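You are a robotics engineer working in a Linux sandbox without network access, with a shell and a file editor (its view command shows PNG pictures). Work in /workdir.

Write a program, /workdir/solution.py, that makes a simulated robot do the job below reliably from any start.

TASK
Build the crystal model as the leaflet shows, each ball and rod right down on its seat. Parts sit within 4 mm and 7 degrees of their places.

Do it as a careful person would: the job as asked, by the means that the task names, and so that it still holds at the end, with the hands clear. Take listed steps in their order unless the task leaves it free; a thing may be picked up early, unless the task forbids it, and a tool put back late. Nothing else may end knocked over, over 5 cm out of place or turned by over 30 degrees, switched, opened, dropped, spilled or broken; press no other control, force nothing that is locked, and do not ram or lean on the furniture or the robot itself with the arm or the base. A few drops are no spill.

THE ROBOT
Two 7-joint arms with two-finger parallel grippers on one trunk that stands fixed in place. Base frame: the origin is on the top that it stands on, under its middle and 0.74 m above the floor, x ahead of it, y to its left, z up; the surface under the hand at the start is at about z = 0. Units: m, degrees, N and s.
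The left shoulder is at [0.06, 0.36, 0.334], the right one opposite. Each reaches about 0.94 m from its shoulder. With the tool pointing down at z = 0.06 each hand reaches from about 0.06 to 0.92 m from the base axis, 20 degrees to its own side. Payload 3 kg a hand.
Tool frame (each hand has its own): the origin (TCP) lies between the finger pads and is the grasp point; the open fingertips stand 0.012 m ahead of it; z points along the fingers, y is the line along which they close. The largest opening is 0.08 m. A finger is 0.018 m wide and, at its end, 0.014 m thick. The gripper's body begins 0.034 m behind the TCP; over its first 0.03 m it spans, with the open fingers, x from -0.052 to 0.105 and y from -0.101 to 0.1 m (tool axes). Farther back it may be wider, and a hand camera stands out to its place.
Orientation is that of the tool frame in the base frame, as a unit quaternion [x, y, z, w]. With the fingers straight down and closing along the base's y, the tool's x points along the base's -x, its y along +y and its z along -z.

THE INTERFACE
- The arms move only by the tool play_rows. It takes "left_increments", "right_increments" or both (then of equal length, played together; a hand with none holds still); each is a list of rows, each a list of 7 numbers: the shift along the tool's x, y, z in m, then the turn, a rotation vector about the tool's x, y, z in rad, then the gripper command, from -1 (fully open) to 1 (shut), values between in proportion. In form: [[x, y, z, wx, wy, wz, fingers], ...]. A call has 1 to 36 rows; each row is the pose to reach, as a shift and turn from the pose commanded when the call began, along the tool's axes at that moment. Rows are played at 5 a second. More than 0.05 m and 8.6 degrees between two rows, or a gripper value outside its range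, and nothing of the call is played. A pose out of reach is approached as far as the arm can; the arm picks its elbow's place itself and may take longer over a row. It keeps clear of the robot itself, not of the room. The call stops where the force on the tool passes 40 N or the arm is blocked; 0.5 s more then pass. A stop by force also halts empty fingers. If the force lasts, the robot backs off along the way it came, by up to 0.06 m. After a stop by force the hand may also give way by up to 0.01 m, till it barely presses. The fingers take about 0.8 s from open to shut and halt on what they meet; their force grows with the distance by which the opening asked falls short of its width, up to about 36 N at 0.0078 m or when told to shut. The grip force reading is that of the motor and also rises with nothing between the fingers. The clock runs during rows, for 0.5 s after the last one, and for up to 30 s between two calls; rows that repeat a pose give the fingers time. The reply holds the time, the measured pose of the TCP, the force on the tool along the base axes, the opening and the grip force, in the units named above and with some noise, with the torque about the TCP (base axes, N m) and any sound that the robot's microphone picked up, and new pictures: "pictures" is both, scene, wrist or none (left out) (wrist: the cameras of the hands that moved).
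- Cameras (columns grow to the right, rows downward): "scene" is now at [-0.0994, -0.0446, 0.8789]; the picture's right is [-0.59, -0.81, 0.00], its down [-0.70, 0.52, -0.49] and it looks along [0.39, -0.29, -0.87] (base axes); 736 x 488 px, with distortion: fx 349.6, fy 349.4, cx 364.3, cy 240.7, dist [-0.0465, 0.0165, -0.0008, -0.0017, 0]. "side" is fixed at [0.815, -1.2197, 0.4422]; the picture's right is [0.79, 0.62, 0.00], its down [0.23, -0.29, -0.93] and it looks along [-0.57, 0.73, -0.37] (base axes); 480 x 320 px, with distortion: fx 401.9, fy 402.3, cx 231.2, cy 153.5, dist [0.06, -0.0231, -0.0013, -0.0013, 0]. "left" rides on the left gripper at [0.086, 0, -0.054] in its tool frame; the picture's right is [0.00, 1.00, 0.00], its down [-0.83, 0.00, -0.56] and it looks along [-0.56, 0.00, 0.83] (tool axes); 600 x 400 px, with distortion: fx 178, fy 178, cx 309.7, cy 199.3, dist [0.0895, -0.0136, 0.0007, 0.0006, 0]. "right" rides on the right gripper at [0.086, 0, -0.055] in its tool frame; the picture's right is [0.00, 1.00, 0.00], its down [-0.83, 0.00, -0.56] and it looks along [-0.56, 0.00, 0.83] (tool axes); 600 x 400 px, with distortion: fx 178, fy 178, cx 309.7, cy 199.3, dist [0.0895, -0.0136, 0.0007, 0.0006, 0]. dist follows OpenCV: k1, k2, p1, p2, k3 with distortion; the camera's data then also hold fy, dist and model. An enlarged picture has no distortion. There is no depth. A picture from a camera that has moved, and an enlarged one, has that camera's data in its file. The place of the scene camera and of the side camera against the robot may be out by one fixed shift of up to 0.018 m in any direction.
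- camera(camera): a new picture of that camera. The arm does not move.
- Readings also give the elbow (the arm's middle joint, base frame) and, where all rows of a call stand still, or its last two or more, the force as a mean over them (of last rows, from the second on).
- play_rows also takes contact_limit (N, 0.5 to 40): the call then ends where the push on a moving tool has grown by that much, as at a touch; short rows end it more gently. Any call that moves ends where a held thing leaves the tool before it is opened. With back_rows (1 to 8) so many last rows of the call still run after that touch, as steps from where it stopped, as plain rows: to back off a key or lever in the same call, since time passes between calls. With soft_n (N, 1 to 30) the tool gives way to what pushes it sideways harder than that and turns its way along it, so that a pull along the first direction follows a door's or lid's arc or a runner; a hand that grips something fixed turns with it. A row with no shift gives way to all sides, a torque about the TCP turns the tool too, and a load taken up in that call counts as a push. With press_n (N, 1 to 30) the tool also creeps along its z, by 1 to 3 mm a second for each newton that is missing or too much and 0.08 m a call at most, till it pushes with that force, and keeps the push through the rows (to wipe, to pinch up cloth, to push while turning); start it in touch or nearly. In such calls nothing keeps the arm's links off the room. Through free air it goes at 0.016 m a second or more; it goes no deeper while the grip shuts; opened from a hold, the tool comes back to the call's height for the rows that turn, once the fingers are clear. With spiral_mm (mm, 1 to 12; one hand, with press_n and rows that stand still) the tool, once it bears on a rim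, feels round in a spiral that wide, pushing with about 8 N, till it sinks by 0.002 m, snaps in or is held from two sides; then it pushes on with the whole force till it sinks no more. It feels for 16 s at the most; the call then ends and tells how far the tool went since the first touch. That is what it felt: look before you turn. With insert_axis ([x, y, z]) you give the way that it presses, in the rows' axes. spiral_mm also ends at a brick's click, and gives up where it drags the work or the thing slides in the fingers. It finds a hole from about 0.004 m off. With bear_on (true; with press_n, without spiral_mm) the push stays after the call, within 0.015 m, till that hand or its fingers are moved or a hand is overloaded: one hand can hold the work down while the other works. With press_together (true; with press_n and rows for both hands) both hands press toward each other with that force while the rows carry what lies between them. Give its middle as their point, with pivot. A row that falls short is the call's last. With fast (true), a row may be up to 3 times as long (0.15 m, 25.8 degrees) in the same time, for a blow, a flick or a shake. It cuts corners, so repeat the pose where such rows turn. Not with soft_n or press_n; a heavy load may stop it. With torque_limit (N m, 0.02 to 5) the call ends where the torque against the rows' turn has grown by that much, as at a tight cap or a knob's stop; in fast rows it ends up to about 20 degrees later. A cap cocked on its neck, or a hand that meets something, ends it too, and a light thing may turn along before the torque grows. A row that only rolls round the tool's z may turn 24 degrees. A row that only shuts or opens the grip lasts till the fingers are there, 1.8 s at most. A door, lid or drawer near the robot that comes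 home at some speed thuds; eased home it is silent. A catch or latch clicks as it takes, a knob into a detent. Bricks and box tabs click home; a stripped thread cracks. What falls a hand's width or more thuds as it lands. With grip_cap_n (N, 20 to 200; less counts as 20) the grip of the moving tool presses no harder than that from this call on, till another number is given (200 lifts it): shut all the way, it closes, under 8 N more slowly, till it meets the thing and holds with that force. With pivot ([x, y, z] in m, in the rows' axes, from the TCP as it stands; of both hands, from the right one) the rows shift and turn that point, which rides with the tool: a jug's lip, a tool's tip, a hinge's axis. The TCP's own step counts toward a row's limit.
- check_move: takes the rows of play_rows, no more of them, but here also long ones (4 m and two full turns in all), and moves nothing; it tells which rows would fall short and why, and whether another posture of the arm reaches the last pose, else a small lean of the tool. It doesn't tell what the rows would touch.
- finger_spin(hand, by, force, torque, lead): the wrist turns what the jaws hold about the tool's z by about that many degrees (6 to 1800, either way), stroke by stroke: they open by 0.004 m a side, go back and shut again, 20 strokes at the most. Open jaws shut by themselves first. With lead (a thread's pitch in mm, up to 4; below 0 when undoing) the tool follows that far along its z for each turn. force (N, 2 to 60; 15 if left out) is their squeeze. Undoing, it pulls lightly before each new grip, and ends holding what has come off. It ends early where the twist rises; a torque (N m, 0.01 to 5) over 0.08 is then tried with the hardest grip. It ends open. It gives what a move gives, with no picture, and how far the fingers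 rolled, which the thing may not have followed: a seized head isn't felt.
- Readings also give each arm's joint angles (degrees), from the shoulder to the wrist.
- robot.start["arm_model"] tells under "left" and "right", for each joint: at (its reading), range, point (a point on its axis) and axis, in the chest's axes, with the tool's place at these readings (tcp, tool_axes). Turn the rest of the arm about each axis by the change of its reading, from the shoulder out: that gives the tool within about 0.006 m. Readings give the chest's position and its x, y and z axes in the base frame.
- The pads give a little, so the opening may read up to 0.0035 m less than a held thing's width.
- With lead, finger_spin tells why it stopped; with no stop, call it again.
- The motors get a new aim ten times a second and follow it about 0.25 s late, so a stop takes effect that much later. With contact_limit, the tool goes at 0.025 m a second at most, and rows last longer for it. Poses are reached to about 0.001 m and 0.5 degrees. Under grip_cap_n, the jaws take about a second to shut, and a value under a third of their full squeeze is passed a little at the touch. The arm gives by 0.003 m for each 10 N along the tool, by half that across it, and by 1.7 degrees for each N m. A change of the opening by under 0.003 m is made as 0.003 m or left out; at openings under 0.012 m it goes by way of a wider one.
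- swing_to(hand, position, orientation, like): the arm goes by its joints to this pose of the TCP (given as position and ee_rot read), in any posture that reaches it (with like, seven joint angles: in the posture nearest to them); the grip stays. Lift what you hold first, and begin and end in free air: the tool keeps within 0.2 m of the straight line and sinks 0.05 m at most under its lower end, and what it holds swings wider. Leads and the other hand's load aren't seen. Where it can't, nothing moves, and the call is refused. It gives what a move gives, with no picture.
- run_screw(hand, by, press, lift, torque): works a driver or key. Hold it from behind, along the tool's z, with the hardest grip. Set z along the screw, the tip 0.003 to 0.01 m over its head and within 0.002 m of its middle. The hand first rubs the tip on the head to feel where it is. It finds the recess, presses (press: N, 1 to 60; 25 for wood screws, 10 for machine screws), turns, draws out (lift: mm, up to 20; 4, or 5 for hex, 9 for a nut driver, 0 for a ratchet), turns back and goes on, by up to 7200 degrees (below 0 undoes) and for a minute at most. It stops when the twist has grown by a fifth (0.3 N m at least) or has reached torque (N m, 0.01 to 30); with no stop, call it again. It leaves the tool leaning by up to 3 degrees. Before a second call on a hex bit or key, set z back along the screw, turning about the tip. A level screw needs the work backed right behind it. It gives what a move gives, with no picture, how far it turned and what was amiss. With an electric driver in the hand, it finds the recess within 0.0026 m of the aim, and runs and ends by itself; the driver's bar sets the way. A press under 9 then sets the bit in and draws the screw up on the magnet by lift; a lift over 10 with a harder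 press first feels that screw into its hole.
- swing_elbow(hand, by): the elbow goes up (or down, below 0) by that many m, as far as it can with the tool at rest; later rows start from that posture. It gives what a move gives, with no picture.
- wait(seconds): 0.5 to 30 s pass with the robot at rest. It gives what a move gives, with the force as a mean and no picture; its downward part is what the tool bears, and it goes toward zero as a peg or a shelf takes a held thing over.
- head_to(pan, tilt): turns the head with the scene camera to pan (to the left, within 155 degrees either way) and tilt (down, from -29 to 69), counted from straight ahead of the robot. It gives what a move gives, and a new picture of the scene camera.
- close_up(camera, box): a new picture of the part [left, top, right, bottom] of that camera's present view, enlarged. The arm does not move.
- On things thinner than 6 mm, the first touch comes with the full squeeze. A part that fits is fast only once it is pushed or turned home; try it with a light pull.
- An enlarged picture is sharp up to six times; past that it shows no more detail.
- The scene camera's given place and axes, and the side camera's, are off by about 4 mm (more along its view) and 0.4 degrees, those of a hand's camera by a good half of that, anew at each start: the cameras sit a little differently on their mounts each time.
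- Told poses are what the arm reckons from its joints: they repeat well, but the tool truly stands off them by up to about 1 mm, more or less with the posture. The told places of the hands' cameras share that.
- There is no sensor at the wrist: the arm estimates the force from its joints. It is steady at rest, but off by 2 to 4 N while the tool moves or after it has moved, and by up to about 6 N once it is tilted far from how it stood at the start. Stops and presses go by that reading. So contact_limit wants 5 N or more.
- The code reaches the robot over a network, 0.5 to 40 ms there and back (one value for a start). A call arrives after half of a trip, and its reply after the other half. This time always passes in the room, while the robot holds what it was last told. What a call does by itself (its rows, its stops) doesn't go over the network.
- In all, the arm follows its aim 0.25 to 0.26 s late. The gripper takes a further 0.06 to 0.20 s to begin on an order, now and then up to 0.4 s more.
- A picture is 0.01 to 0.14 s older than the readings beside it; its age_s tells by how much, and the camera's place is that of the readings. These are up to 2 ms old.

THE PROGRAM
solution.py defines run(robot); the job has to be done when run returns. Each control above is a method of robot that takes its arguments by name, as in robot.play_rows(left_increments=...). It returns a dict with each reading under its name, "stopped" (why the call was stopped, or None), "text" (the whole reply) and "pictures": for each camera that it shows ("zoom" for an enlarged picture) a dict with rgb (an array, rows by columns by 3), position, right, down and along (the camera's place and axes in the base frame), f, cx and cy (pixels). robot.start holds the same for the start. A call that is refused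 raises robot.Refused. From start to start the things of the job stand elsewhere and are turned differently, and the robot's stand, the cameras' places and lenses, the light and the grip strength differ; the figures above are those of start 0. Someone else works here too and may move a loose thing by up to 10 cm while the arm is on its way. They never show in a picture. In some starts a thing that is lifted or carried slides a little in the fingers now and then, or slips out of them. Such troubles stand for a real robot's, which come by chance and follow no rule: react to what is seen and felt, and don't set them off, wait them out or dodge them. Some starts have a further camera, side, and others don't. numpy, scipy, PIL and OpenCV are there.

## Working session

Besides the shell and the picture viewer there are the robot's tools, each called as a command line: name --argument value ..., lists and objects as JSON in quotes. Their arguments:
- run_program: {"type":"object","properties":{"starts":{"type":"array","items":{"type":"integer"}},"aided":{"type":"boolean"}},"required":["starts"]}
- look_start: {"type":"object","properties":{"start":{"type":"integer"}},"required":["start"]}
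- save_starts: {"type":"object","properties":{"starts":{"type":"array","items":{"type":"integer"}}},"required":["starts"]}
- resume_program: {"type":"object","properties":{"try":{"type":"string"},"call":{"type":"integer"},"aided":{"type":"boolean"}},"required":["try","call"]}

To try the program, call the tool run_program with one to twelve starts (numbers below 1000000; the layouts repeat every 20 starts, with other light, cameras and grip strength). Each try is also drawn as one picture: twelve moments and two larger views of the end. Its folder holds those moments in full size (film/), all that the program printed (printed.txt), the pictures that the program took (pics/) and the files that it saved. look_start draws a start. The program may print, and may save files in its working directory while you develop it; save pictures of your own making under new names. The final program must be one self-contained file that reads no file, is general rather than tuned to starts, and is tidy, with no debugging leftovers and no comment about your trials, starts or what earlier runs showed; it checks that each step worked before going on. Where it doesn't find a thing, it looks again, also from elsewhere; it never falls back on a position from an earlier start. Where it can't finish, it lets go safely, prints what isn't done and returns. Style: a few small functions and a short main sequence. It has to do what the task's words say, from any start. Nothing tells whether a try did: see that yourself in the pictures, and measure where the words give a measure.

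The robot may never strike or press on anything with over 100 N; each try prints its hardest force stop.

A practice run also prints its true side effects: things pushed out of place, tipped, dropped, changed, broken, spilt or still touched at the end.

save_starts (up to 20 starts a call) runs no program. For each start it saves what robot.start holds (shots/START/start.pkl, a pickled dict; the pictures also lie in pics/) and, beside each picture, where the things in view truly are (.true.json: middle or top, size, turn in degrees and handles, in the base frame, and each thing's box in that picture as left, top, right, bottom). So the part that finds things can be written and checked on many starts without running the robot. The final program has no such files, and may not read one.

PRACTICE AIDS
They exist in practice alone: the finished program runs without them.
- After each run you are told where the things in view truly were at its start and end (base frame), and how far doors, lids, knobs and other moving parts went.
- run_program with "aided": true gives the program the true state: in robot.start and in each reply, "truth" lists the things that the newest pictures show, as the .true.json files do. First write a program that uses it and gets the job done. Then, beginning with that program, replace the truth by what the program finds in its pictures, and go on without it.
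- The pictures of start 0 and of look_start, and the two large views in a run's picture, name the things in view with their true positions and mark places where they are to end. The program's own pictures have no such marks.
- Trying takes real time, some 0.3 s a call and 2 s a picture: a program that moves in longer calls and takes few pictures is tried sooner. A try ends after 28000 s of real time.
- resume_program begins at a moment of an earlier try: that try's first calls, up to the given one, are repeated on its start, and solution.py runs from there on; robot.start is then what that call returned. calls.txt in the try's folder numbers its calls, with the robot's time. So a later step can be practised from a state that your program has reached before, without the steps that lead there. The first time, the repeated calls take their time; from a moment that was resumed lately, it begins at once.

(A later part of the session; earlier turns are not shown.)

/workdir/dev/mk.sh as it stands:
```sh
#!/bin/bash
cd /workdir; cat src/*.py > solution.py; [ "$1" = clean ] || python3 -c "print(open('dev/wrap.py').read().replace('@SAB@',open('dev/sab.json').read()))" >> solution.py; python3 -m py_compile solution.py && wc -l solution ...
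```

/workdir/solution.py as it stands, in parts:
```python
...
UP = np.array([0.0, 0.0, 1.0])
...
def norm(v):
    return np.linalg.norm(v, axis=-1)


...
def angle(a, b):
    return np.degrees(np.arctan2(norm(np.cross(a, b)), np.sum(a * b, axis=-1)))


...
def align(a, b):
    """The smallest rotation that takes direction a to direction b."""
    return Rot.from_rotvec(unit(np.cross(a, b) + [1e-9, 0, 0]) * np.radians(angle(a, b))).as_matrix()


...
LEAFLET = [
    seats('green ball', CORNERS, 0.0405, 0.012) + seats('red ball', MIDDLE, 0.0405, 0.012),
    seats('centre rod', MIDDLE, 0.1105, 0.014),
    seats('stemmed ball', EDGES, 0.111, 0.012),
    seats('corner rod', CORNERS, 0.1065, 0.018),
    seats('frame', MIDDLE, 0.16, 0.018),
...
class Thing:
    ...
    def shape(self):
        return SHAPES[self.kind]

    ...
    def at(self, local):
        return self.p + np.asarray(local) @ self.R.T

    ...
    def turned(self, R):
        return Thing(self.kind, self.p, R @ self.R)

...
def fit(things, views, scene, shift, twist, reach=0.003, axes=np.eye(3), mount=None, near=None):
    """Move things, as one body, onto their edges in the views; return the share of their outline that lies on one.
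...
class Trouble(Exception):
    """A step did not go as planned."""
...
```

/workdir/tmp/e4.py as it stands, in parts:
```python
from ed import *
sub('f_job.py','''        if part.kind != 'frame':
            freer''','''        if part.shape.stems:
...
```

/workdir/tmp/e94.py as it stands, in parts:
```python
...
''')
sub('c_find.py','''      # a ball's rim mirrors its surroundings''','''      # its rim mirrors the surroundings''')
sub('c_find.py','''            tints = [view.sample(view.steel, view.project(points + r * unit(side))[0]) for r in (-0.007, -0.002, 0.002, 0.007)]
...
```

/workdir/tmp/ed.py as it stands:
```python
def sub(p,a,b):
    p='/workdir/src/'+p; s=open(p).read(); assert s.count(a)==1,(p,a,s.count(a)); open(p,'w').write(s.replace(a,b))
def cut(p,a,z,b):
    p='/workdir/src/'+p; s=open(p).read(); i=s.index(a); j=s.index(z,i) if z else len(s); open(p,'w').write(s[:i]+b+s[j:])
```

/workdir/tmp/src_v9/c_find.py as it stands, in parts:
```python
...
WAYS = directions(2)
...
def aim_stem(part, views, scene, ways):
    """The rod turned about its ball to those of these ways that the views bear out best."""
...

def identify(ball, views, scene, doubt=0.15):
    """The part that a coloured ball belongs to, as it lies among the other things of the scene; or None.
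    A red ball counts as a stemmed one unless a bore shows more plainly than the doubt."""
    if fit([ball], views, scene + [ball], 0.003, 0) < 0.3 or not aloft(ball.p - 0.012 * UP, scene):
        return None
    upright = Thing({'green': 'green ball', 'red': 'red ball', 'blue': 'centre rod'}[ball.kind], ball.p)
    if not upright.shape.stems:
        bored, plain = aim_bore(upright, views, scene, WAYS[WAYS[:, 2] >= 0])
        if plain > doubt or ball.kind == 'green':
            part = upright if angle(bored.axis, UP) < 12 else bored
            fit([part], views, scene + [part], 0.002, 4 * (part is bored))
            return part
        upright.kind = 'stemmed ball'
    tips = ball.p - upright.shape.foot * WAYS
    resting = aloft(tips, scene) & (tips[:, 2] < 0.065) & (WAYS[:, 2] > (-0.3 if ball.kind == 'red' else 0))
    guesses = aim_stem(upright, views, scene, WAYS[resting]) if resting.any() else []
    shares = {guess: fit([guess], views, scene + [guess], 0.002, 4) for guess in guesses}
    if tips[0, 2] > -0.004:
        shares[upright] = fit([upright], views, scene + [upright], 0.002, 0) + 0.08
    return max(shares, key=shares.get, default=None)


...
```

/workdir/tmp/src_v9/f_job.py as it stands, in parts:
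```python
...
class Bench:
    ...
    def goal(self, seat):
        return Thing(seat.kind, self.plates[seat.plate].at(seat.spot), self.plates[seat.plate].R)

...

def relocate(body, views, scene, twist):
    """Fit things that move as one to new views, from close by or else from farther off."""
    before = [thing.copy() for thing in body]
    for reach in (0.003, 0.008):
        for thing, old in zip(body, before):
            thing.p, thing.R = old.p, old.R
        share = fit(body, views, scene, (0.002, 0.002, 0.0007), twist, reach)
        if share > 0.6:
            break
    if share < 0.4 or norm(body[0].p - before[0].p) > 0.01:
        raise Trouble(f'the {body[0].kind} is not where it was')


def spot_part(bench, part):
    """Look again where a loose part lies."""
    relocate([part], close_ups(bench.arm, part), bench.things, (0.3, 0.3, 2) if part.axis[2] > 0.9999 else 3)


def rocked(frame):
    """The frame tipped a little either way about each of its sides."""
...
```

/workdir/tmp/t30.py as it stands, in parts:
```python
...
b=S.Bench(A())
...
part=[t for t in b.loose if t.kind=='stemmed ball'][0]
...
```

```bash
cd /workdir/tmp; python3 - <<'E'
from ed import *
sub('c_find.py','''def identify(ball, views, scene, doubt=0.15):''','''def lodged(part, scene):
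    """The upright rod turned about its ball so that its foot is in a hole of a plate, for each hole close by."""
    holes = [t.at(rim.mean(axis=0)) for t in scene for rim, tone, _ in t.shape.marks if tone == 'dark']
    ways = [part.p - hole + 0.006 * UP for hole in holes]
    return [part.turned(align(UP, way)) for way in ways
            if 1.5 < angle(way, UP) < 10 and abs(norm(way) + 0.006 - part.shape.foot) < 0.008]


def identify(ball, views, scene, doubt=0.15):''')
sub('c_find.py','''    guesses = aim_stem(upright, views, scene, WAYS[resting]) if resting.any() else []
''','''    guesses = lodged(upright, scene) + (aim_stem(upright, views, scene, WAYS[resting]) if resting.any() else [])
''')
cut('f_job.py','def relocate(','def spot_part(','''def relocate(body, views, scene, twist):
    """Fit things that move as one to new views, from close by or else from farther off."""
    def place(poses):
        for thing, (p, R) in zip(body, poses):
            thing.p, thing.R = p, R

    before, fits = [(thing.p, thing.R) for thing in body], {}
    for reach in (0.003, 0.008):
        place(before)
        share = fit(body, views, scene, (0.002, 0.002, 0.0007), twist, reach)
        fits[share] = [(thing.p, thing.R) for thing in body]
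        if share > 0.6:
            break
    place(fits[max(fits)])
    if max(fits) < 0.4 or norm(body[0].p - before[0][0]) > 0.01:
        raise Trouble(f'the {body[0].kind} is not where it was')


''')
E
cd /workdir; cat src/*.py > tmp/cand.py; python3 tmp/t30.py /workdir/tmp/cand.py | tail -18
bash dev/mk.sh; cat >> solution.py <<'E'
_ts9=take_stock
def take_stock(b,views):
    _ts9(b,views)
    if not b.filled:
        b.filled={*LEAFLET[0],*LEAFLET[1],*[s for s in LEAFLET[2] if b.goal(s).p[0]<0.35]}
        _ts9(b,views)
E
```

```text
9
green ball [ 0.4633 -0.6773  0.0247] 0.0
green ball [ 0.4616 -0.8395  0.0243] 0.0
green ball [ 0.4626 -0.7314  0.0247] 0.0
green ball [ 0.4604 -0.8938  0.0248] 0.0
red ball [ 0.4622 -0.7854  0.0243] 0.0
stemmed ball [ 0.367  -0.5072  0.1103] 4.7
frame [ 0.2886 -0.7829  0.0214] 0.0
corner rod [ 0.27   -0.1439  0.0746] 0.0
corner rod [ 0.2649 -0.2033  0.0747] 0.0
corner rod [ 0.2601 -0.2633  0.0744] 0.0
corner rod [ 0.2551 -0.3233  0.0748] 0.0
second stemmed ball [ 0.3662 -0.5065  0.1105] 5.4
0.003 0.968117572435583 [ 0.367  -0.5063  0.1103] 5.5
0.008 0.9661249207128069 [ 0.367  -0.5063  0.1103] 5.5
as spot_part does it:
0.003 0.968117572435583 [ 0.367  -0.5063  0.1103] 5.5
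0.008 0.9661249207128069 [ 0.367  -0.5063  0.1103] 5.5
1833 solution.py
```

resume_program --try "030_start96" --call 400

```text
start 96: the program ran to its end; ended at 1064 s after 456 calls; force stops 0; side effects: none; picture: runs/031_start96/film.png
truly, at the start (base frame, m): crystal model base middle [0.302, -0.511, 0.018], turned 88.0 degrees; green ball middle [0.461, -0.892, 0.025], turned 89.0 degrees; green ball middle [0.462, -0.838, 0.025], turned 89.0 degrees; green ball middle [0.463, -0.73, 0.025], turned 89.0 degrees; green ball middle [0.464, -0.677, 0.025], turned 89.0 degrees; green ball middle [0.406, -0.892, 0.025], turned 89.0 degrees; green ball middle [0.407, -0.784, 0.025], turned 89.0 degrees; green ball middle [0.408, -0.73, 0.025], turned 89.0 degrees; green ball middle [0.388, -0.66, 0.025], turned -89.0 degrees; red ball middle [0.462, -0.784, 0.025], turned 89.0 degrees; red ball middle [0.407, -0.838, 0.025], turned 89.0 degrees; square frame middle [0.289, -0.782, 0.021], turned 89.0 degrees; stemmed red ball middle [0.375, -0.333, 0.073], turned 85.0 degrees; corner rod middle [0.256, -0.323, 0.075], turned 85.0 degrees; stemmed red ball middle [0.38, -0.273, 0.073], turned 85.0 degrees; corner rod middle [0.261, -0.263, 0.075], turned 85.0 degrees
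truly, at the end (base frame, m): crystal model base middle [0.302, -0.511, 0.018], turned 88.0 degrees; green ball middle [0.375, -0.444, 0.18], turned 129.0 degrees; green ball middle [0.23, -0.579, 0.18], turned 109.0 degrees; green ball middle [0.37, -0.584, 0.18], turned 69.0 degrees; green ball middle [0.235, -0.439, 0.18], turned 62.0 degrees; green ball middle [0.369, -0.584, 0.041], turned 100.0 degrees; green ball middle [0.229, -0.579, 0.041], turned -171.0 degrees; green ball middle [0.375, -0.444, 0.041], turned 110.0 degrees; green ball middle [0.234, -0.439, 0.041], turned -179.0 degrees; red ball middle [0.302, -0.511, 0.181], turned 119.0 degrees; red ball middle [0.302, -0.511, 0.041], turned 58.0 degrees; square frame middle [0.302, -0.511, 0.16], turned -2.0 degrees; stemmed red ball middle [0.232, -0.509, 0.069], turned 83.0 degrees; corner rod middle [0.234, -0.439, 0.107], turned 56.0 degrees; stemmed red ball middle [0.304, -0.441, 0.069], turned 55.0 degrees; corner rod middle [0.369, -0.584, 0.107], turned 44.0 degrees
Trying again: the stemmed ball had to be set down on the way.
The model is built.
```

```bash
cd /workdir; cat runs/030_start93/printed.txt; grep -v -E "close_up|check_move|play_rows$" runs/030_start93/calls.txt | head; wc -l runs/030_start93/calls.txt; for s in 89 90 91 92 94 95 97 98 99 141; do echo $s $(tail -1 runs/030_start$s/calls.txt) $(cat runs/030_start$s/printed.txt | tr '\n' ' '); done
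```

```text
The model is built.
82 129.0 s swing_to
156 214.4 s swing_to
194 248.9 s swing_to
226 290.4 s swing_to
258 323.0 s swing_to
353 432.5 s swing_to
416 504.5 s swing_to
513 609.5 s swing_to
611 733.0 s swing_to
655 runs/030_start93/calls.txt
89 656 749.1 s close_up The model is built.
90 651 766.2 s close_up The model is built.
91 644 727.4 s close_up The model is built.
92 685 827.2 s close_up The model is built.
94 651 763.7 s close_up The model is built.
95 678 806.9 s close_up The model is built.
97 665 795.4 s close_up The model is built.
98 763 926.3 s close_up Trying again: the green ball slipped out of the fingers. Trying again: the stemmed ball slipped out of the fingers. Trying again: the stemmed ball slipped out of the fingers. The model is built.
99 665 827.0 s close_up The model is built.
141 740 893.2 s close_up Trying again: the stemmed ball had to be set down on the way. The model is built.
```

View /workdir/runs/030_start93/film.png

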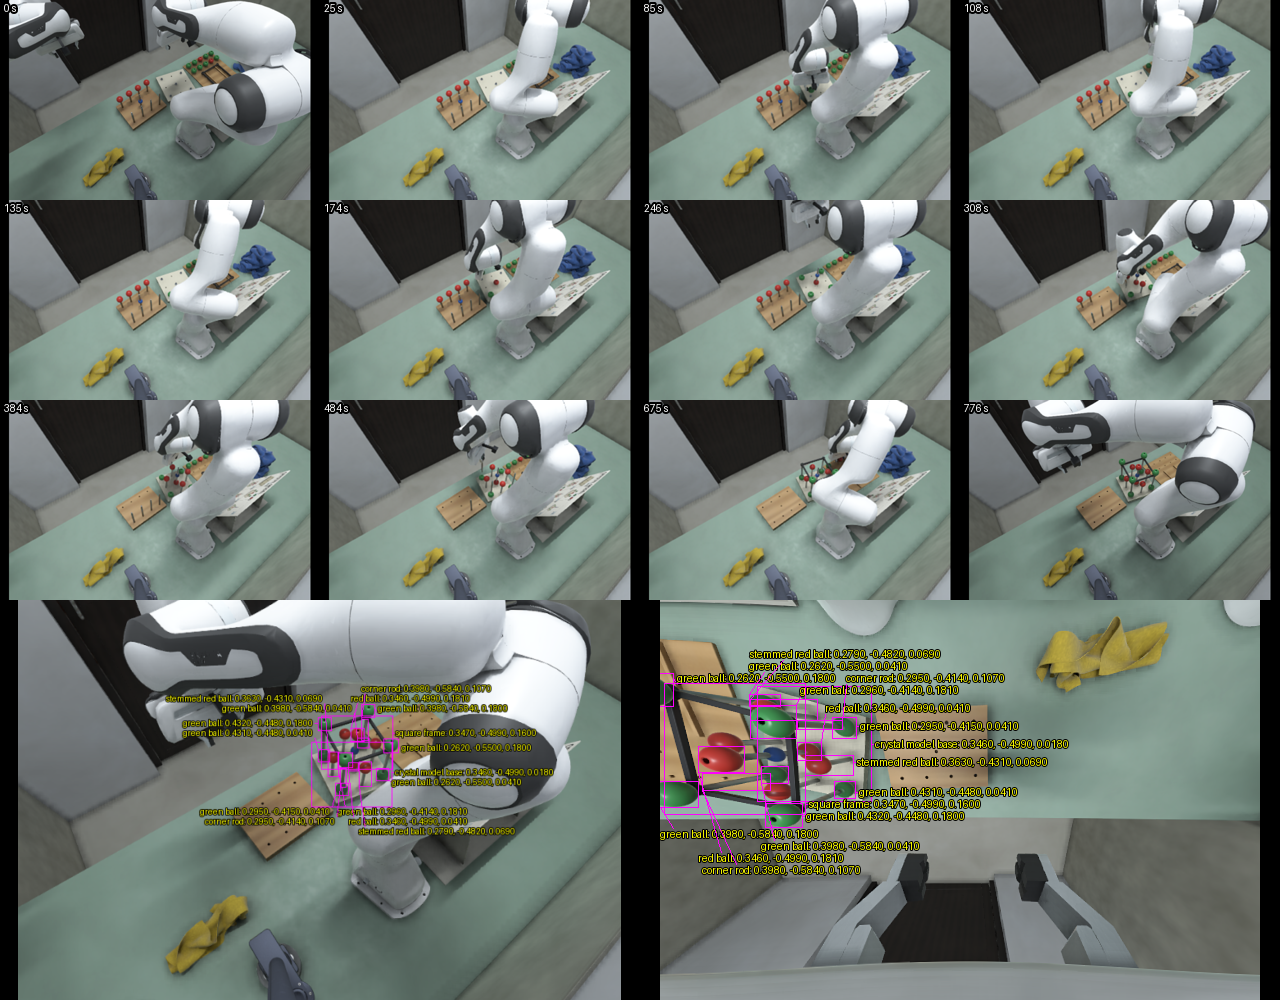

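```bash
cd /workdir; bash dev/mk.sh clean; cp solution.py tmp/final_v10.py; rm -rf tmp/src_v10; cp -r src tmp/src_v10; diff tmp/final_v9.py solution.py; awk 'length>120' solution.py | wc -l; python3 -m pyflakes solution.py 2>&1 | head; grep -n -i -E "open\(|pickle|truth|debug|trial" solution.py
```

```text
1719 solution.py
648a649,656
> def lodged(part, scene):
>     """The upright rod turned about its ball so that its foot is in a hole of a plate, for each hole close by."""
>     holes = [t.at(rim.mean(axis=0)) for t in scene for rim, tone, _ in t.shape.marks if tone == 'dark']
>     ways = [part.p - hole + 0.006 * UP for hole in holes]
>     return [part.turned(align(UP, way)) for way in ways
>             if 1.5 < angle(way, UP) < 10 and abs(norm(way) + 0.006 - part.shape.foot) < 0.008]
> 
> 
664c672
<     guesses = aim_stem(upright, views, scene, WAYS[resting]) if resting.any() else []
---
>     guesses = lodged(upright, scene) + (aim_stem(upright, views, scene, WAYS[resting]) if resting.any() else [])
1363c1371,1375
<     before = [thing.copy() for thing in body]
---
>     def place(poses):
>         for thing, (p, R) in zip(body, poses):
>             thing.p, thing.R = p, R
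> 
>     before, fits = [(thing.p, thing.R) for thing in body], {}
1365,1366c1377
<         for thing, old in zip(body, before):
<             thing.p, thing.R = old.p, old.R
---
>         place(before)
1367a1379
>         fits[share] = [(thing.p, thing.R) for thing in body]
1370c1382,1383
<     if share < 0.4 or norm(body[0].p - before[0].p) > 0.01:
---
>     place(fits[max(fits)])
>     if max(fits) < 0.4 or norm(body[0].p - before[0][0]) > 0.01:
0
python3.13: No module named pyflakes
```

run_program --starts '[132,133,134,135,136,137,138,139,140,142,143,144]'

```text
start 132: the program ran to its end; ended at 894 s after 715 calls; force stops 0; side effects: none; picture: runs/032_start132/film.png
truly, at the start (base frame, m): crystal model base middle [0.385, -0.481, 0.018], turned -79.0 degrees; green ball middle [0.432, -0.885, 0.025], turned 91.0 degrees; green ball middle [0.431, -0.831, 0.025], turned 91.0 degrees; green ball middle [0.43, -0.723, 0.025], turned 91.0 degrees; green ball middle [0.429, -0.669, 0.025], turned 91.0 degrees; green ball middle [0.377, -0.885, 0.025], turned 91.0 degrees; green ball middle [0.376, -0.777, 0.025], turned 91.0 degrees; green ball middle [0.375, -0.723, 0.025], turned 91.0 degrees; green ball middle [0.344, -0.611, 0.018], turned -4.0 degrees; red ball middle [0.431, -0.777, 0.025], turned 91.0 degrees; red ball middle [0.376, -0.831, 0.025], turned 91.0 degrees; square frame middle [0.258, -0.779, 0.021], turned 91.0 degrees; stemmed red ball middle [0.385, -0.32, 0.073], turned 90.0 degrees; corner rod middle [0.265, -0.32, 0.075], turned 90.0 degrees; stemmed red ball middle [0.385, -0.26, 0.073], turned 90.0 degrees; corner rod middle [0.265, -0.26, 0.075], turned 90.0 degrees
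truly, at the end (base frame, m): crystal model base middle [0.385, -0.481, 0.018], turned -79.0 degrees; green ball middle [0.467, -0.536, 0.18], turned 155.0 degrees; green ball middle [0.44, -0.399, 0.181], turned -139.0 degrees; green ball middle [0.302, -0.426, 0.18], turned 111.0 degrees; green ball middle [0.33, -0.563, 0.18], turned 91.0 degrees; green ball middle [0.467, -0.536, 0.041], turned 122.0 degrees; green ball middle [0.33, -0.563, 0.041], turned 132.0 degrees; green ball middle [0.439, -0.399, 0.041], turned 62.0 degrees; green ball middle [0.302, -0.426, 0.041], turned -164.0 degrees; red ball middle [0.384, -0.481, 0.181], turned 157.0 degrees; red ball middle [0.384, -0.481, 0.041], turned 152.0 degrees; square frame middle [0.384, -0.481, 0.16], turned -169.0 degrees; stemmed red ball middle [0.316, -0.495, 0.069], turned 20.0 degrees; corner rod middle [0.467, -0.536, 0.107], turned 67.0 degrees; stemmed red ball middle [0.371, -0.413, 0.069], turned 70.0 degrees; corner rod middle [0.44, -0.399, 0.107], turned 71.0 degrees
Trying again: the corner rod slipped out of the fingers.
The model is built.

start 133: the program ran to its end; ended at 786 s after 675 calls; force stops 0; side effects: none; picture: runs/032_start133/film.png
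truly, at the start (base frame, m): crystal model base middle [0.347, -0.499, 0.018], turned 76.0 degrees; green ball middle [0.41, -0.885, 0.025], turned 88.0 degrees; green ball middle [0.411, -0.831, 0.025], turned 88.0 degrees; green ball middle [0.414, -0.723, 0.025], turned 88.0 degrees; green ball middle [0.416, -0.669, 0.025], turned 88.0 degrees; green ball middle [0.355, -0.884, 0.025], turned 88.0 degrees; green ball middle [0.358, -0.776, 0.025], turned 88.0 degrees; green ball middle [0.359, -0.722, 0.025], turned 88.0 degrees; green ball middle [0.361, -0.668, 0.025], turned 88.0 degrees; red ball middle [0.413, -0.777, 0.025], turned 88.0 degrees; red ball middle [0.356, -0.83, 0.025], turned 88.0 degrees; square frame middle [0.24, -0.772, 0.021], turned 88.0 degrees; stemmed red ball middle [0.406, -0.318, 0.073], turned 93.0 degrees; corner rod middle [0.286, -0.324, 0.075], turned 93.0 degrees; stemmed red ball middle [0.403, -0.258, 0.073], turned 93.0 degrees; corner rod middle [0.283, -0.264, 0.075], turned 93.0 degrees
truly, at the end (base frame, m): crystal model base middle [0.346, -0.499, 0.018], turned 76.0 degrees; green ball middle [0.431, -0.448, 0.18], turned 127.0 degrees; green ball middle [0.295, -0.414, 0.181], turned 159.0 degrees; green ball middle [0.262, -0.55, 0.18], turned 98.0 degrees; green ball middle [0.398, -0.584, 0.18], turned 148.0 degrees; green ball middle [0.431, -0.448, 0.041], turned 139.0 degrees; green ball middle [0.295, -0.414, 0.041], turned -171.0 degrees; green ball middle [0.262, -0.55, 0.041], turned 125.0 degrees; green ball middle [0.397, -0.584, 0.041], turned 99.0 degrees; red ball middle [0.346, -0.499, 0.181], turned 109.0 degrees; red ball middle [0.346, -0.499, 0.041], turned 58.0 degrees; square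 frame middle [0.347, -0.499, 0.16], turned 76.0 degrees; stemmed red ball middle [0.279, -0.482, 0.069], turned 53.0 degrees; corner rod middle [0.397, -0.584, 0.107], turned 41.0 degrees; stemmed red ball middle [0.363, -0.431, 0.069], turned 53.0 degrees; corner rod middle [0.431, -0.448, 0.107], turned 51.0 degrees
Trying again: the green ball slipped out of the fingers.
The model is built.

start 134: the program ran to its end; ended at 813 s after 688 calls; force stops 0; side effects: none; picture: runs/032_start134/film.png
truly, at the start (base frame, m): crystal model base middle [0.327, -0.549, 0.018], turned 7.0 degrees; green ball middle [0.45, -0.926, 0.025], turned 94.0 degrees; green ball middle [0.447, -0.872, 0.025], turned 94.0 degrees; green ball middle [0.44, -0.764, 0.025], turned 94.0 degrees; green ball middle [0.436, -0.71, 0.025], turned 94.0 degrees; green ball middle [0.395, -0.93, 0.025], turned 94.0 degrees; green ball middle [0.388, -0.822, 0.025], turned 94.0 degrees; green ball middle [0.385, -0.768, 0.025], turned 94.0 degrees; green ball middle [0.369, -0.698, 0.025], turned -8.0 degrees; red ball middle [0.443, -0.818, 0.025], turned 94.0 degrees; red ball middle [0.392, -0.876, 0.025], turned 94.0 degrees; square frame middle [0.27, -0.83, 0.021], turned 94.0 degrees; stemmed red ball middle [0.385, -0.37, 0.073], turned 90.0 degrees; corner rod middle [0.265, -0.37, 0.075], turned 90.0 degrees; stemmed red ball middle [0.385, -0.31, 0.073], turned 90.0 degrees; corner rod middle [0.265, -0.31, 0.075], turned 90.0 degrees
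truly, at the end (base frame, m): crystal model base middle [0.327, -0.549, 0.018], turned 7.0 degrees; green ball middle [0.266, -0.627, 0.181], turned 88.0 degrees; green ball middle [0.405, -0.61, 0.181], turned 84.0 degrees; green ball middle [0.388, -0.472, 0.18], turned 133.0 degrees; green ball middle [0.249, -0.488, 0.181], turned 114.0 degrees; green ball middle [0.405, -0.61, 0.041], turned 105.0 degrees; green ball middle [0.266, -0.627, 0.041], turned 125.0 degrees; green ball middle [0.388, -0.471, 0.041], turned 124.0 degrees; green ball middle [0.249, -0.488, 0.041], turned 39.0 degrees; red ball middle [0.327, -0.549, 0.181], turned 143.0 degrees; red ball middle [0.327, -0.549, 0.041], turned 43.0 degrees; square frame middle [0.327, -0.549, 0.16], turned 97.0 degrees; stemmed red ball middle [0.258, -0.557, 0.069], turned 50.0 degrees; corner rod middle [0.405, -0.61, 0.107], turned -8.0 degrees; stemmed red ball middle [0.318, -0.48, 0.069], turned 90.0 degrees; corner rod middle [0.388, -0.471, 0.107], turned 1.0 degrees
Trying again: the green ball slipped out of the fingers.
The model is built.

start 135: the program ran to its end; ended at 814 s after 681 calls; force stops 0; side effects: none; picture: runs/032_start135/film.png
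truly, at the start (base frame, m): crystal model base middle [0.278, -0.476, 0.018], turned -98.0 degrees; green ball middle [0.414, -0.878, 0.025], turned 88.0 degrees; green ball middle [0.415, -0.825, 0.025], turned 88.0 degrees; green ball middle [0.418, -0.717, 0.025], turned 88.0 degrees; green ball middle [0.42, -0.663, 0.025], turned 88.0 degrees; green ball middle [0.359, -0.877, 0.025], turned 88.0 degrees; green ball middle [0.362, -0.769, 0.025], turned 88.0 degrees; green ball middle [0.363, -0.715, 0.025], turned 88.0 degrees; green ball middle [0.436, -0.576, 0.017], turned 15.0 degrees; red ball middle [0.417, -0.771, 0.025], turned 88.0 degrees; red ball middle [0.36, -0.823, 0.025], turned 88.0 degrees; square frame middle [0.244, -0.766, 0.021], turned 88.0 degrees; stemmed red ball middle [0.385, -0.32, 0.073], turned 90.0 degrees; corner rod middle [0.265, -0.32, 0.075], turned 90.0 degrees; stemmed red ball middle [0.385, -0.26, 0.073], turned 90.0 degrees; corner rod middle [0.265, -0.26, 0.075], turned 90.0 degrees
truly, at the end (base frame, m): crystal model base middle [0.278, -0.476, 0.018], turned -98.0 degrees; green ball middle [0.358, -0.416, 0.18], turned -172.0 degrees; green ball middle [0.338, -0.555, 0.18], turned 128.0 degrees; green ball middle [0.199, -0.536, 0.18], turned 108.0 degrees; green ball middle [0.219, -0.397, 0.18], turned 69.0 degrees; green ball middle [0.338, -0.555, 0.041], turned 117.0 degrees; green ball middle [0.199, -0.536, 0.041], turned -149.0 degrees; green ball middle [0.357, -0.416, 0.041], turned 127.0 degrees; green ball middle [0.218, -0.397, 0.041], turned -25.0 degrees; red ball middle [0.277, -0.476, 0.181], turned 159.0 degrees; red ball middle [0.278, -0.476, 0.041], turned 58.0 degrees; square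 frame middle [0.278, -0.476, 0.16], turned 82.0 degrees; stemmed red ball middle [0.209, -0.467, 0.069], turned 60.0 degrees; corner rod middle [0.338, -0.555, 0.107], turned 81.0 degrees; stemmed red ball middle [0.287, -0.407, 0.069], turned 40.0 degrees; corner rod middle [0.357, -0.416, 0.107], turned 71.0 degrees
The model is built.

start 136: the program ran to its end; ended at 1005 s after 797 calls; force stops 0; side effects: none; picture: runs/032_start136/film.png
truly, at the start (base frame, m): crystal model base middle [0.302, -0.511, 0.018], turned 88.0 degrees; green ball middle [0.461, -0.892, 0.025], turned 89.0 degrees; green ball middle [0.462, -0.838, 0.025], turned 89.0 degrees; green ball middle [0.463, -0.73, 0.025], turned 89.0 degrees; green ball middle [0.464, -0.677, 0.025], turned 89.0 degrees; green ball middle [0.406, -0.892, 0.025], turned 89.0 degrees; green ball middle [0.407, -0.784, 0.025], turned 89.0 degrees; green ball middle [0.408, -0.73, 0.025], turned 89.0 degrees; green ball middle [0.388, -0.66, 0.025], turned -89.0 degrees; red ball middle [0.462, -0.784, 0.025], turned 89.0 degrees; red ball middle [0.407, -0.838, 0.025], turned 89.0 degrees; square frame middle [0.289, -0.782, 0.021], turned 89.0 degrees; stemmed red ball middle [0.375, -0.333, 0.073], turned 85.0 degrees; corner rod middle [0.256, -0.323, 0.075], turned 85.0 degrees; stemmed red ball middle [0.38, -0.273, 0.073], turned 85.0 degrees; corner rod middle [0.261, -0.263, 0.075], turned 85.0 degrees
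truly, at the end (base frame, m): crystal model base middle [0.302, -0.511, 0.018], turned 88.0 degrees; green ball middle [0.375, -0.443, 0.18], turned 130.0 degrees; green ball middle [0.23, -0.579, 0.18], turned 109.0 degrees; green ball middle [0.37, -0.583, 0.181], turned 110.0 degrees; green ball middle [0.235, -0.439, 0.18], turned -10.0 degrees; green ball middle [0.37, -0.583, 0.041], turned 101.0 degrees; green ball middle [0.375, -0.443, 0.041], turned 129.0 degrees; green ball middle [0.23, -0.579, 0.041], turned 22.0 degrees; green ball middle [0.235, -0.438, 0.041], turned 172.0 degrees; red ball middle [0.302, -0.512, 0.181], turned 159.0 degrees; red ball middle [0.303, -0.511, 0.041], turned 59.0 degrees; square frame middle [0.302, -0.511, 0.16], turned -2.0 degrees; stemmed red ball middle [0.232, -0.509, 0.069], turned 65.0 degrees; corner rod middle [0.235, -0.438, 0.107], turned 56.0 degrees; stemmed red ball middle [0.305, -0.441, 0.069], turned 65.0 degrees; corner rod middle [0.37, -0.583, 0.107], turned 45.0 degrees
Trying again: the green ball slipped out of the fingers.
Trying again: the stemmed ball had to be set down on the way.
The model is built.

start 137: the program ran to its end; ended at 868 s after 709 calls; force stops 0; side effects: none; picture: runs/032_start137/film.png
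truly, at the start (base frame, m): crystal model base middle [0.328, -0.499, 0.018], turned -102.0 degrees; green ball middle [0.445, -0.883, 0.025], turned 90.0 degrees; green ball middle [0.445, -0.829, 0.025], turned 90.0 degrees; green ball middle [0.445, -0.721, 0.025], turned 90.0 degrees; green ball middle [0.445, -0.667, 0.025], turned 90.0 degrees; green ball middle [0.39, -0.883, 0.025], turned 90.0 degrees; green ball middle [0.39, -0.775, 0.025], turned 90.0 degrees; green ball middle [0.39, -0.721, 0.025], turned 90.0 degrees; green ball middle [0.39, -0.667, 0.025], turned 90.0 degrees; red ball middle [0.445, -0.775, 0.025], turned 90.0 degrees; red ball middle [0.39, -0.829, 0.025], turned 90.0 degrees; square frame middle [0.272, -0.775, 0.021], turned 90.0 degrees; stemmed red ball middle [0.373, -0.32, 0.073], turned 88.0 degrees; corner rod middle [0.253, -0.316, 0.075], turned 88.0 degrees; stemmed red ball middle [0.375, -0.26, 0.073], turned 88.0 degrees; corner rod middle [0.255, -0.256, 0.075], turned 88.0 degrees
truly, at the end (base frame, m): crystal model base middle [0.328, -0.499, 0.018], turned -102.0 degrees; green ball middle [0.411, -0.445, 0.18], turned 131.0 degrees; green ball middle [0.245, -0.553, 0.18], turned 89.0 degrees; green ball middle [0.382, -0.582, 0.041], turned 150.0 degrees; green ball middle [0.274, -0.416, 0.18], turned 109.0 degrees; green ball middle [0.382, -0.582, 0.18], turned 131.0 degrees; green ball middle [0.274, -0.416, 0.041], turned 180.0 degrees; green ball middle [0.245, -0.553, 0.041], turned 121.0 degrees; green ball middle [0.41, -0.445, 0.041], turned 130.0 degrees; red ball middle [0.328, -0.499, 0.041], turned 51.0 degrees; red ball middle [0.328, -0.499, 0.181], turned 149.0 degrees; square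 frame middle [0.328, -0.499, 0.16], turned 78.0 degrees; stemmed red ball middle [0.26, -0.485, 0.069], turned 48.0 degrees; corner rod middle [0.382, -0.582, 0.107], turned -54.0 degrees; stemmed red ball middle [0.342, -0.431, 0.069], turned 58.0 degrees; corner rod middle [0.411, -0.445, 0.107], turned 74.0 degrees
Trying again: the corner rod slipped out of the fingers.
The model is built.

start 138: the program ran to its end; ended at 718 s after 643 calls; force stops 0; side effects: none; picture: runs/032_start138/film.png
truly, at the start (base frame, m): crystal model base middle [0.398, -0.54, 0.018], turned 88.0 degrees; green ball middle [0.495, -0.917, 0.025], turned 93.0 degrees; green ball middle [0.492, -0.863, 0.025], turned 93.0 degrees; green ball middle [0.486, -0.755, 0.025], turned 93.0 degrees; green ball middle [0.483, -0.701, 0.025], turned 93.0 degrees; green ball middle [0.44, -0.92, 0.025], turned 93.0 degrees; green ball middle [0.434, -0.812, 0.025], turned 93.0 degrees; green ball middle [0.431, -0.758, 0.025], turned 93.0 degrees; green ball middle [0.428, -0.705, 0.025], turned 93.0 degrees; red ball middle [0.489, -0.809, 0.025], turned 93.0 degrees; red ball middle [0.437, -0.866, 0.025], turned 93.0 degrees; square frame middle [0.316, -0.819, 0.021], turned 93.0 degrees; stemmed red ball middle [0.414, -0.374, 0.073], turned 87.0 degrees; corner rod middle [0.294, -0.369, 0.075], turned 87.0 degrees; stemmed red ball middle [0.417, -0.315, 0.073], turned 87.0 degrees; corner rod middle [0.297, -0.309, 0.075], turned 87.0 degrees
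truly, at the end (base frame, m): crystal model base middle [0.398, -0.54, 0.018], turned 88.0 degrees; green ball middle [0.466, -0.611, 0.181], turned -17.0 degrees; green ball middle [0.33, -0.468, 0.18], turned 123.0 degrees; green ball middle [0.326, -0.608, 0.18], turned -177.0 degrees; green ball middle [0.47, -0.472, 0.181], turned 154.0 degrees; green ball middle [0.47, -0.472, 0.041], turned 74.0 degrees; green ball middle [0.33, -0.468, 0.041], turned 134.0 degrees; green ball middle [0.326, -0.608, 0.041], turned 135.0 degrees; green ball middle [0.466, -0.611, 0.041], turned 103.0 degrees; red ball middle [0.398, -0.54, 0.181], turned 114.0 degrees; red ball middle [0.397, -0.54, 0.041], turned 54.0 degrees; square frame middle [0.398, -0.54, 0.16], turned 179.0 degrees; stemmed red ball middle [0.328, -0.538, 0.069], turned 57.0 degrees; corner rod middle [0.466, -0.611, 0.107], turned 126.0 degrees; stemmed red ball middle [0.4, -0.47, 0.069], turned 67.0 degrees; corner rod middle [0.47, -0.472, 0.107], turned 78.0 degrees
The model is built.

start 139: the program ran to its end; ended at 1134 s after 854 calls; force stops 0; side effects: none; picture: runs/032_start139/film.png
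truly, at the start (base frame, m): crystal model base middle [0.26, -0.492, 0.018], turned 18.0 degrees; green ball middle [0.395, -0.883, 0.025], turned 90.0 degrees; green ball middle [0.395, -0.829, 0.025], turned 90.0 degrees; green ball middle [0.395, -0.721, 0.025], turned 90.0 degrees; green ball middle [0.395, -0.667, 0.025], turned 90.0 degrees; green ball middle [0.34, -0.883, 0.025], turned 90.0 degrees; green ball middle [0.34, -0.775, 0.025], turned 90.0 degrees; green ball middle [0.34, -0.721, 0.025], turned 90.0 degrees; green ball middle [0.34, -0.667, 0.025], turned 90.0 degrees; red ball middle [0.395, -0.775, 0.025], turned 90.0 degrees; red ball middle [0.34, -0.829, 0.025], turned 90.0 degrees; square frame middle [0.222, -0.775, 0.021], turned 90.0 degrees; stemmed red ball middle [0.335, -0.32, 0.073], turned 90.0 degrees; corner rod middle [0.215, -0.32, 0.075], turned 90.0 degrees; stemmed red ball middle [0.335, -0.26, 0.073], turned 90.0 degrees; corner rod middle [0.215, -0.26, 0.075], turned 90.0 degrees
truly, at the end (base frame, m): crystal model base middle [0.26, -0.492, 0.018], turned 18.0 degrees; green ball middle [0.173, -0.447, 0.18], turned 58.0 degrees; green ball middle [0.215, -0.58, 0.041], turned 140.0 degrees; green ball middle [0.305, -0.404, 0.181], turned 120.0 degrees; green ball middle [0.215, -0.58, 0.18], turned 81.0 degrees; green ball middle [0.172, -0.447, 0.041], turned -138.0 degrees; green ball middle [0.305, -0.404, 0.041], turned 162.0 degrees; green ball middle [0.348, -0.537, 0.041], turned 143.0 degrees; green ball middle [0.348, -0.538, 0.181], turned 104.0 degrees; red ball middle [0.259, -0.493, 0.181], turned 129.0 degrees; red ball middle [0.26, -0.492, 0.041], turned -149.0 degrees; square frame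 middle [0.26, -0.492, 0.16], turned 108.0 degrees; stemmed red ball middle [0.239, -0.425, 0.069], turned 80.0 degrees; corner rod middle [0.215, -0.58, 0.107], turned -59.0 degrees; stemmed red ball middle [0.193, -0.514, 0.069], turned 50.0 degrees; corner rod middle [0.348, -0.537, 0.107], turned -155.0 degrees
Trying again: the corner rod slipped out of the fingers.
Trying again: the corner rod had to be set down on the way.
Trying again: the corner rod had to be set down on the way.
The model is built.

start 140: the program ran to its end; ended at 822 s after 681 calls; force stops 0; side effects: none; picture: runs/032_start140/film.png
truly, at the start (base frame, m): crystal model base middle [0.255, -0.5, 0.018], turned 95.0 degrees; green ball middle [0.356, -0.881, 0.025], turned 87.0 degrees; green ball middle [0.359, -0.827, 0.025], turned 87.0 degrees; green ball middle [0.363, -0.719, 0.025], turned 87.0 degrees; green ball middle [0.366, -0.665, 0.025], turned 87.0 degrees; green ball middle [0.301, -0.878, 0.025], turned 87.0 degrees; green ball middle [0.306, -0.77, 0.025], turned 87.0 degrees; green ball middle [0.308, -0.717, 0.025], turned 87.0 degrees; green ball middle [0.311, -0.663, 0.025], turned 87.0 degrees; red ball middle [0.361, -0.773, 0.025], turned 87.0 degrees; red ball middle [0.304, -0.824, 0.025], turned 87.0 degrees; square frame middle [0.188, -0.765, 0.021], turned 87.0 degrees; stemmed red ball middle [0.305, -0.322, 0.073], turned 92.0 degrees; corner rod middle [0.185, -0.327, 0.075], turned 92.0 degrees; stemmed red ball middle [0.303, -0.262, 0.073], turned 92.0 degrees; corner rod middle [0.183, -0.267, 0.075], turned 92.0 degrees
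truly, at the end (base frame, m): crystal model base middle [0.255, -0.5, 0.018], turned 95.0 degrees; green ball middle [0.179, -0.437, 0.18], turned 48.0 degrees; green ball middle [0.318, -0.424, 0.041], turned 127.0 degrees; green ball middle [0.319, -0.425, 0.18], turned 118.0 degrees; green ball middle [0.33, -0.564, 0.18], turned 88.0 degrees; green ball middle [0.179, -0.435, 0.041], turned -151.0 degrees; green ball middle [0.19, -0.575, 0.041], turned 107.0 degrees; green ball middle [0.33, -0.564, 0.041], turned 136.0 degrees; green ball middle [0.19, -0.575, 0.18], turned 87.0 degrees; red ball middle [0.254, -0.5, 0.181], turned 137.0 degrees; red ball middle [0.255, -0.5, 0.041], turned -123.0 degrees; square frame middle [0.254, -0.5, 0.16], turned 95.0 degrees; stemmed red ball middle [0.185, -0.506, 0.069], turned 42.0 degrees; corner rod middle [0.33, -0.564, 0.107], turned 51.0 degrees; stemmed red ball middle [0.249, -0.43, 0.069], turned 62.0 degrees; corner rod middle [0.318, -0.424, 0.107], turned 52.0 degrees
The model is built.

start 142: the program ran to its end; ended at 1601 s after 1263 calls; force stops 0; side effects: none; picture: runs/032_start142/film.png
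truly, at the start (base frame, m): crystal model base middle [0.313, -0.528, 0.018], turned 87.0 degrees; green ball middle [0.449, -0.939, 0.025], turned 86.0 degrees; green ball middle [0.452, -0.885, 0.025], turned 86.0 degrees; green ball middle [0.459, -0.778, 0.025], turned 86.0 degrees; green ball middle [0.462, -0.724, 0.025], turned 86.0 degrees; green ball middle [0.394, -0.936, 0.025], turned 86.0 degrees; green ball middle [0.401, -0.828, 0.025], turned 86.0 degrees; green ball middle [0.404, -0.774, 0.025], turned 86.0 degrees; green ball middle [0.366, -0.698, 0.025], turned -49.0 degrees; red ball middle [0.455, -0.831, 0.025], turned 86.0 degrees; red ball middle [0.397, -0.882, 0.025], turned 86.0 degrees; square frame middle [0.283, -0.821, 0.021], turned 86.0 degrees; stemmed red ball middle [0.385, -0.37, 0.073], turned 90.0 degrees; corner rod middle [0.265, -0.37, 0.075], turned 90.0 degrees; stemmed red ball middle [0.385, -0.31, 0.073], turned 90.0 degrees; corner rod middle [0.265, -0.31, 0.075], turned 90.0 degrees
truly, at the end (base frame, m): crystal model base middle [0.313, -0.528, 0.018], turned 87.0 degrees; green ball middle [0.386, -0.462, 0.18], turned 137.0 degrees; green ball middle [0.379, -0.601, 0.041], turned 146.0 degrees; green ball middle [0.24, -0.594, 0.181], turned 105.0 degrees; green ball middle [0.247, -0.454, 0.181], turned 123.0 degrees; green ball middle [-0.017, -1.337, 0.019], turned 20.0 degrees; green ball middle [0.24, -0.594, 0.041], turned 96.0 degrees; green ball middle [0.386, -0.461, 0.041], turned 137.0 degrees; green ball middle [0.247, -0.454, 0.041], turned -99.0 degrees; red ball middle [0.313, -0.527, 0.181], turned 107.0 degrees; red ball middle [0.313, -0.527, 0.041], turned 56.0 degrees; square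 frame middle [0.313, -0.528, 0.16], turned -3.0 degrees; stemmed red ball middle [0.243, -0.524, 0.069], turned 50.0 degrees; corner rod middle [0.247, -0.454, 0.107], turned 50.0 degrees; stemmed red ball middle [0.316, -0.458, 0.069], turned 50.0 degrees; corner rod middle [0.38, -0.601, 0.107], turned 11.0 degrees
Trying again: the green ball slipped out of the fingers.
Trying again: no green ball was found that can be picked up.
Trying again: no green ball was found that can be picked up.
Trying again: no green ball was found that can be picked up.
Trying again: no green ball was found that can be picked up.
Trying again: no green ball was found that can be picked up.
Trying again: no green ball was found that can be picked up.
Trying again: no green ball was found that can be picked up.
Trying again: no green ball was found that can be picked up.
Not on its seat: green ball

start 143: the program ran to its end; ended at 1120 s after 892 calls; force stops 0; side effects: none; picture: runs/032_start143/film.png
truly, at the start (base frame, m): crystal model base middle [0.272, -0.485, 0.018], turned 89.0 degrees; green ball middle [0.433, -0.878, 0.025], turned 88.0 degrees; green ball middle [0.435, -0.824, 0.025], turned 88.0 degrees; green ball middle [0.44, -0.716, 0.025], turned 88.0 degrees; green ball middle [0.442, -0.662, 0.025], turned 88.0 degrees; green ball middle [0.378, -0.876, 0.025], turned 88.0 degrees; green ball middle [0.383, -0.768, 0.025], turned 88.0 degrees; green ball middle [0.385, -0.714, 0.025], turned 88.0 degrees; green ball middle [0.357, -0.633, 0.025], turned 54.0 degrees; red ball middle [0.438, -0.77, 0.025], turned 88.0 degrees; red ball middle [0.381, -0.822, 0.025], turned 88.0 degrees; square frame middle [0.265, -0.764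, 0.021], turned 88.0 degrees; stemmed red ball middle [0.407, -0.315, 0.073], turned 92.0 degrees; corner rod middle [0.287, -0.319, 0.075], turned 92.0 degrees; stemmed red ball middle [0.406, -0.255, 0.073], turned 92.0 degrees; corner rod middle [0.286, -0.259, 0.075], turned 92.0 degrees
truly, at the end (base frame, m): crystal model base middle [0.272, -0.485, 0.018], turned 89.0 degrees; green ball middle [0.341, -0.556, 0.18], turned 138.0 degrees; green ball middle [0.343, -0.415, 0.181], turned 78.0 degrees; green ball middle [0.201, -0.554, 0.18], turned 68.0 degrees; green ball middle [0.203, -0.413, 0.181], turned -1.0 degrees; green ball middle [0.342, -0.555, 0.041], turned 147.0 degrees; green ball middle [0.343, -0.415, 0.041], turned 57.0 degrees; green ball middle [0.201, -0.554, 0.041], turned 37.0 degrees; green ball middle [0.203, -0.414, 0.041], turned -47.0 degrees; red ball middle [0.272, -0.484, 0.041], turned 147.0 degrees; red ball middle [0.272, -0.484, 0.181], turned 118.0 degrees; square frame middle [0.272, -0.485, 0.16], turned 89.0 degrees; stemmed red ball middle [0.202, -0.484, 0.069], turned 102.0 degrees; corner rod middle [0.201, -0.554, 0.107], turned 45.0 degrees; stemmed red ball middle [0.273, -0.415, 0.069], turned 72.0 degrees; corner rod middle [0.342, -0.555, 0.107], turned 28.0 degrees
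Trying again: the red ball slipped out of the fingers.
Trying again: the red ball has swung in the fingers.
Trying again: the red ball has swung in the fingers.
Trying again: the red ball had to be laid down on the way.
The model is built.

start 144: the program ran to its end; ended at 851 s after 688 calls; force stops 0; side effects: none; picture: runs/032_start144/film.png
truly, at the start (base frame, m): crystal model base middle [0.314, -0.503, 0.018], turned 92.0 degrees; green ball middle [0.448, -0.883, 0.025], turned 90.0 degrees; green ball middle [0.448, -0.829, 0.025], turned 90.0 degrees; green ball middle [0.447, -0.721, 0.025], turned 90.0 degrees; green ball middle [0.447, -0.667, 0.025], turned 90.0 degrees; green ball middle [0.393, -0.884, 0.025], turned 90.0 degrees; green ball middle [0.392, -0.776, 0.025], turned 90.0 degrees; green ball middle [0.392, -0.722, 0.025], turned 90.0 degrees; green ball middle [0.366, -0.657, 0.025], turned -68.0 degrees; red ball middle [0.447, -0.775, 0.025], turned 90.0 degrees; red ball middle [0.393, -0.83, 0.025], turned 90.0 degrees; square frame middle [0.274, -0.776, 0.021], turned 90.0 degrees; stemmed red ball middle [0.385, -0.32, 0.073], turned 90.0 degrees; corner rod middle [0.265, -0.32, 0.075], turned 90.0 degrees; stemmed red ball middle [0.385, -0.26, 0.073], turned 90.0 degrees; corner rod middle [0.265, -0.26, 0.075], turned 90.0 degrees
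truly, at the end (base frame, m): crystal model base middle [0.314, -0.503, 0.018], turned 92.0 degrees; green ball middle [0.386, -0.57, 0.18], turned 120.0 degrees; green ball middle [0.382, -0.431, 0.18], turned -149.0 degrees; green ball middle [0.386, -0.57, 0.041], turned 140.0 degrees; green ball middle [0.242, -0.435, 0.18], turned 100.0 degrees; green ball middle [0.247, -0.575, 0.18], turned 18.0 degrees; green ball middle [0.246, -0.575, 0.041], turned 121.0 degrees; green ball middle [0.382, -0.43, 0.041], turned 132.0 degrees; green ball middle [0.242, -0.435, 0.041], turned -178.0 degrees; red ball middle [0.315, -0.503, 0.041], turned -180.0 degrees; red ball middle [0.315, -0.503, 0.181], turned 81.0 degrees; square frame middle [0.314, -0.503, 0.16], turned 92.0 degrees; stemmed red ball middle [0.244, -0.505, 0.069], turned 60.0 degrees; corner rod middle [0.386, -0.57, 0.107], turned -20.0 degrees; stemmed red ball middle [0.312, -0.433, 0.069], turned 60.0 degrees; corner rod middle [0.382, -0.43, 0.107], turned 69.0 degrees
Trying again: the green ball slipped out of the fingers.
The model is built.
```

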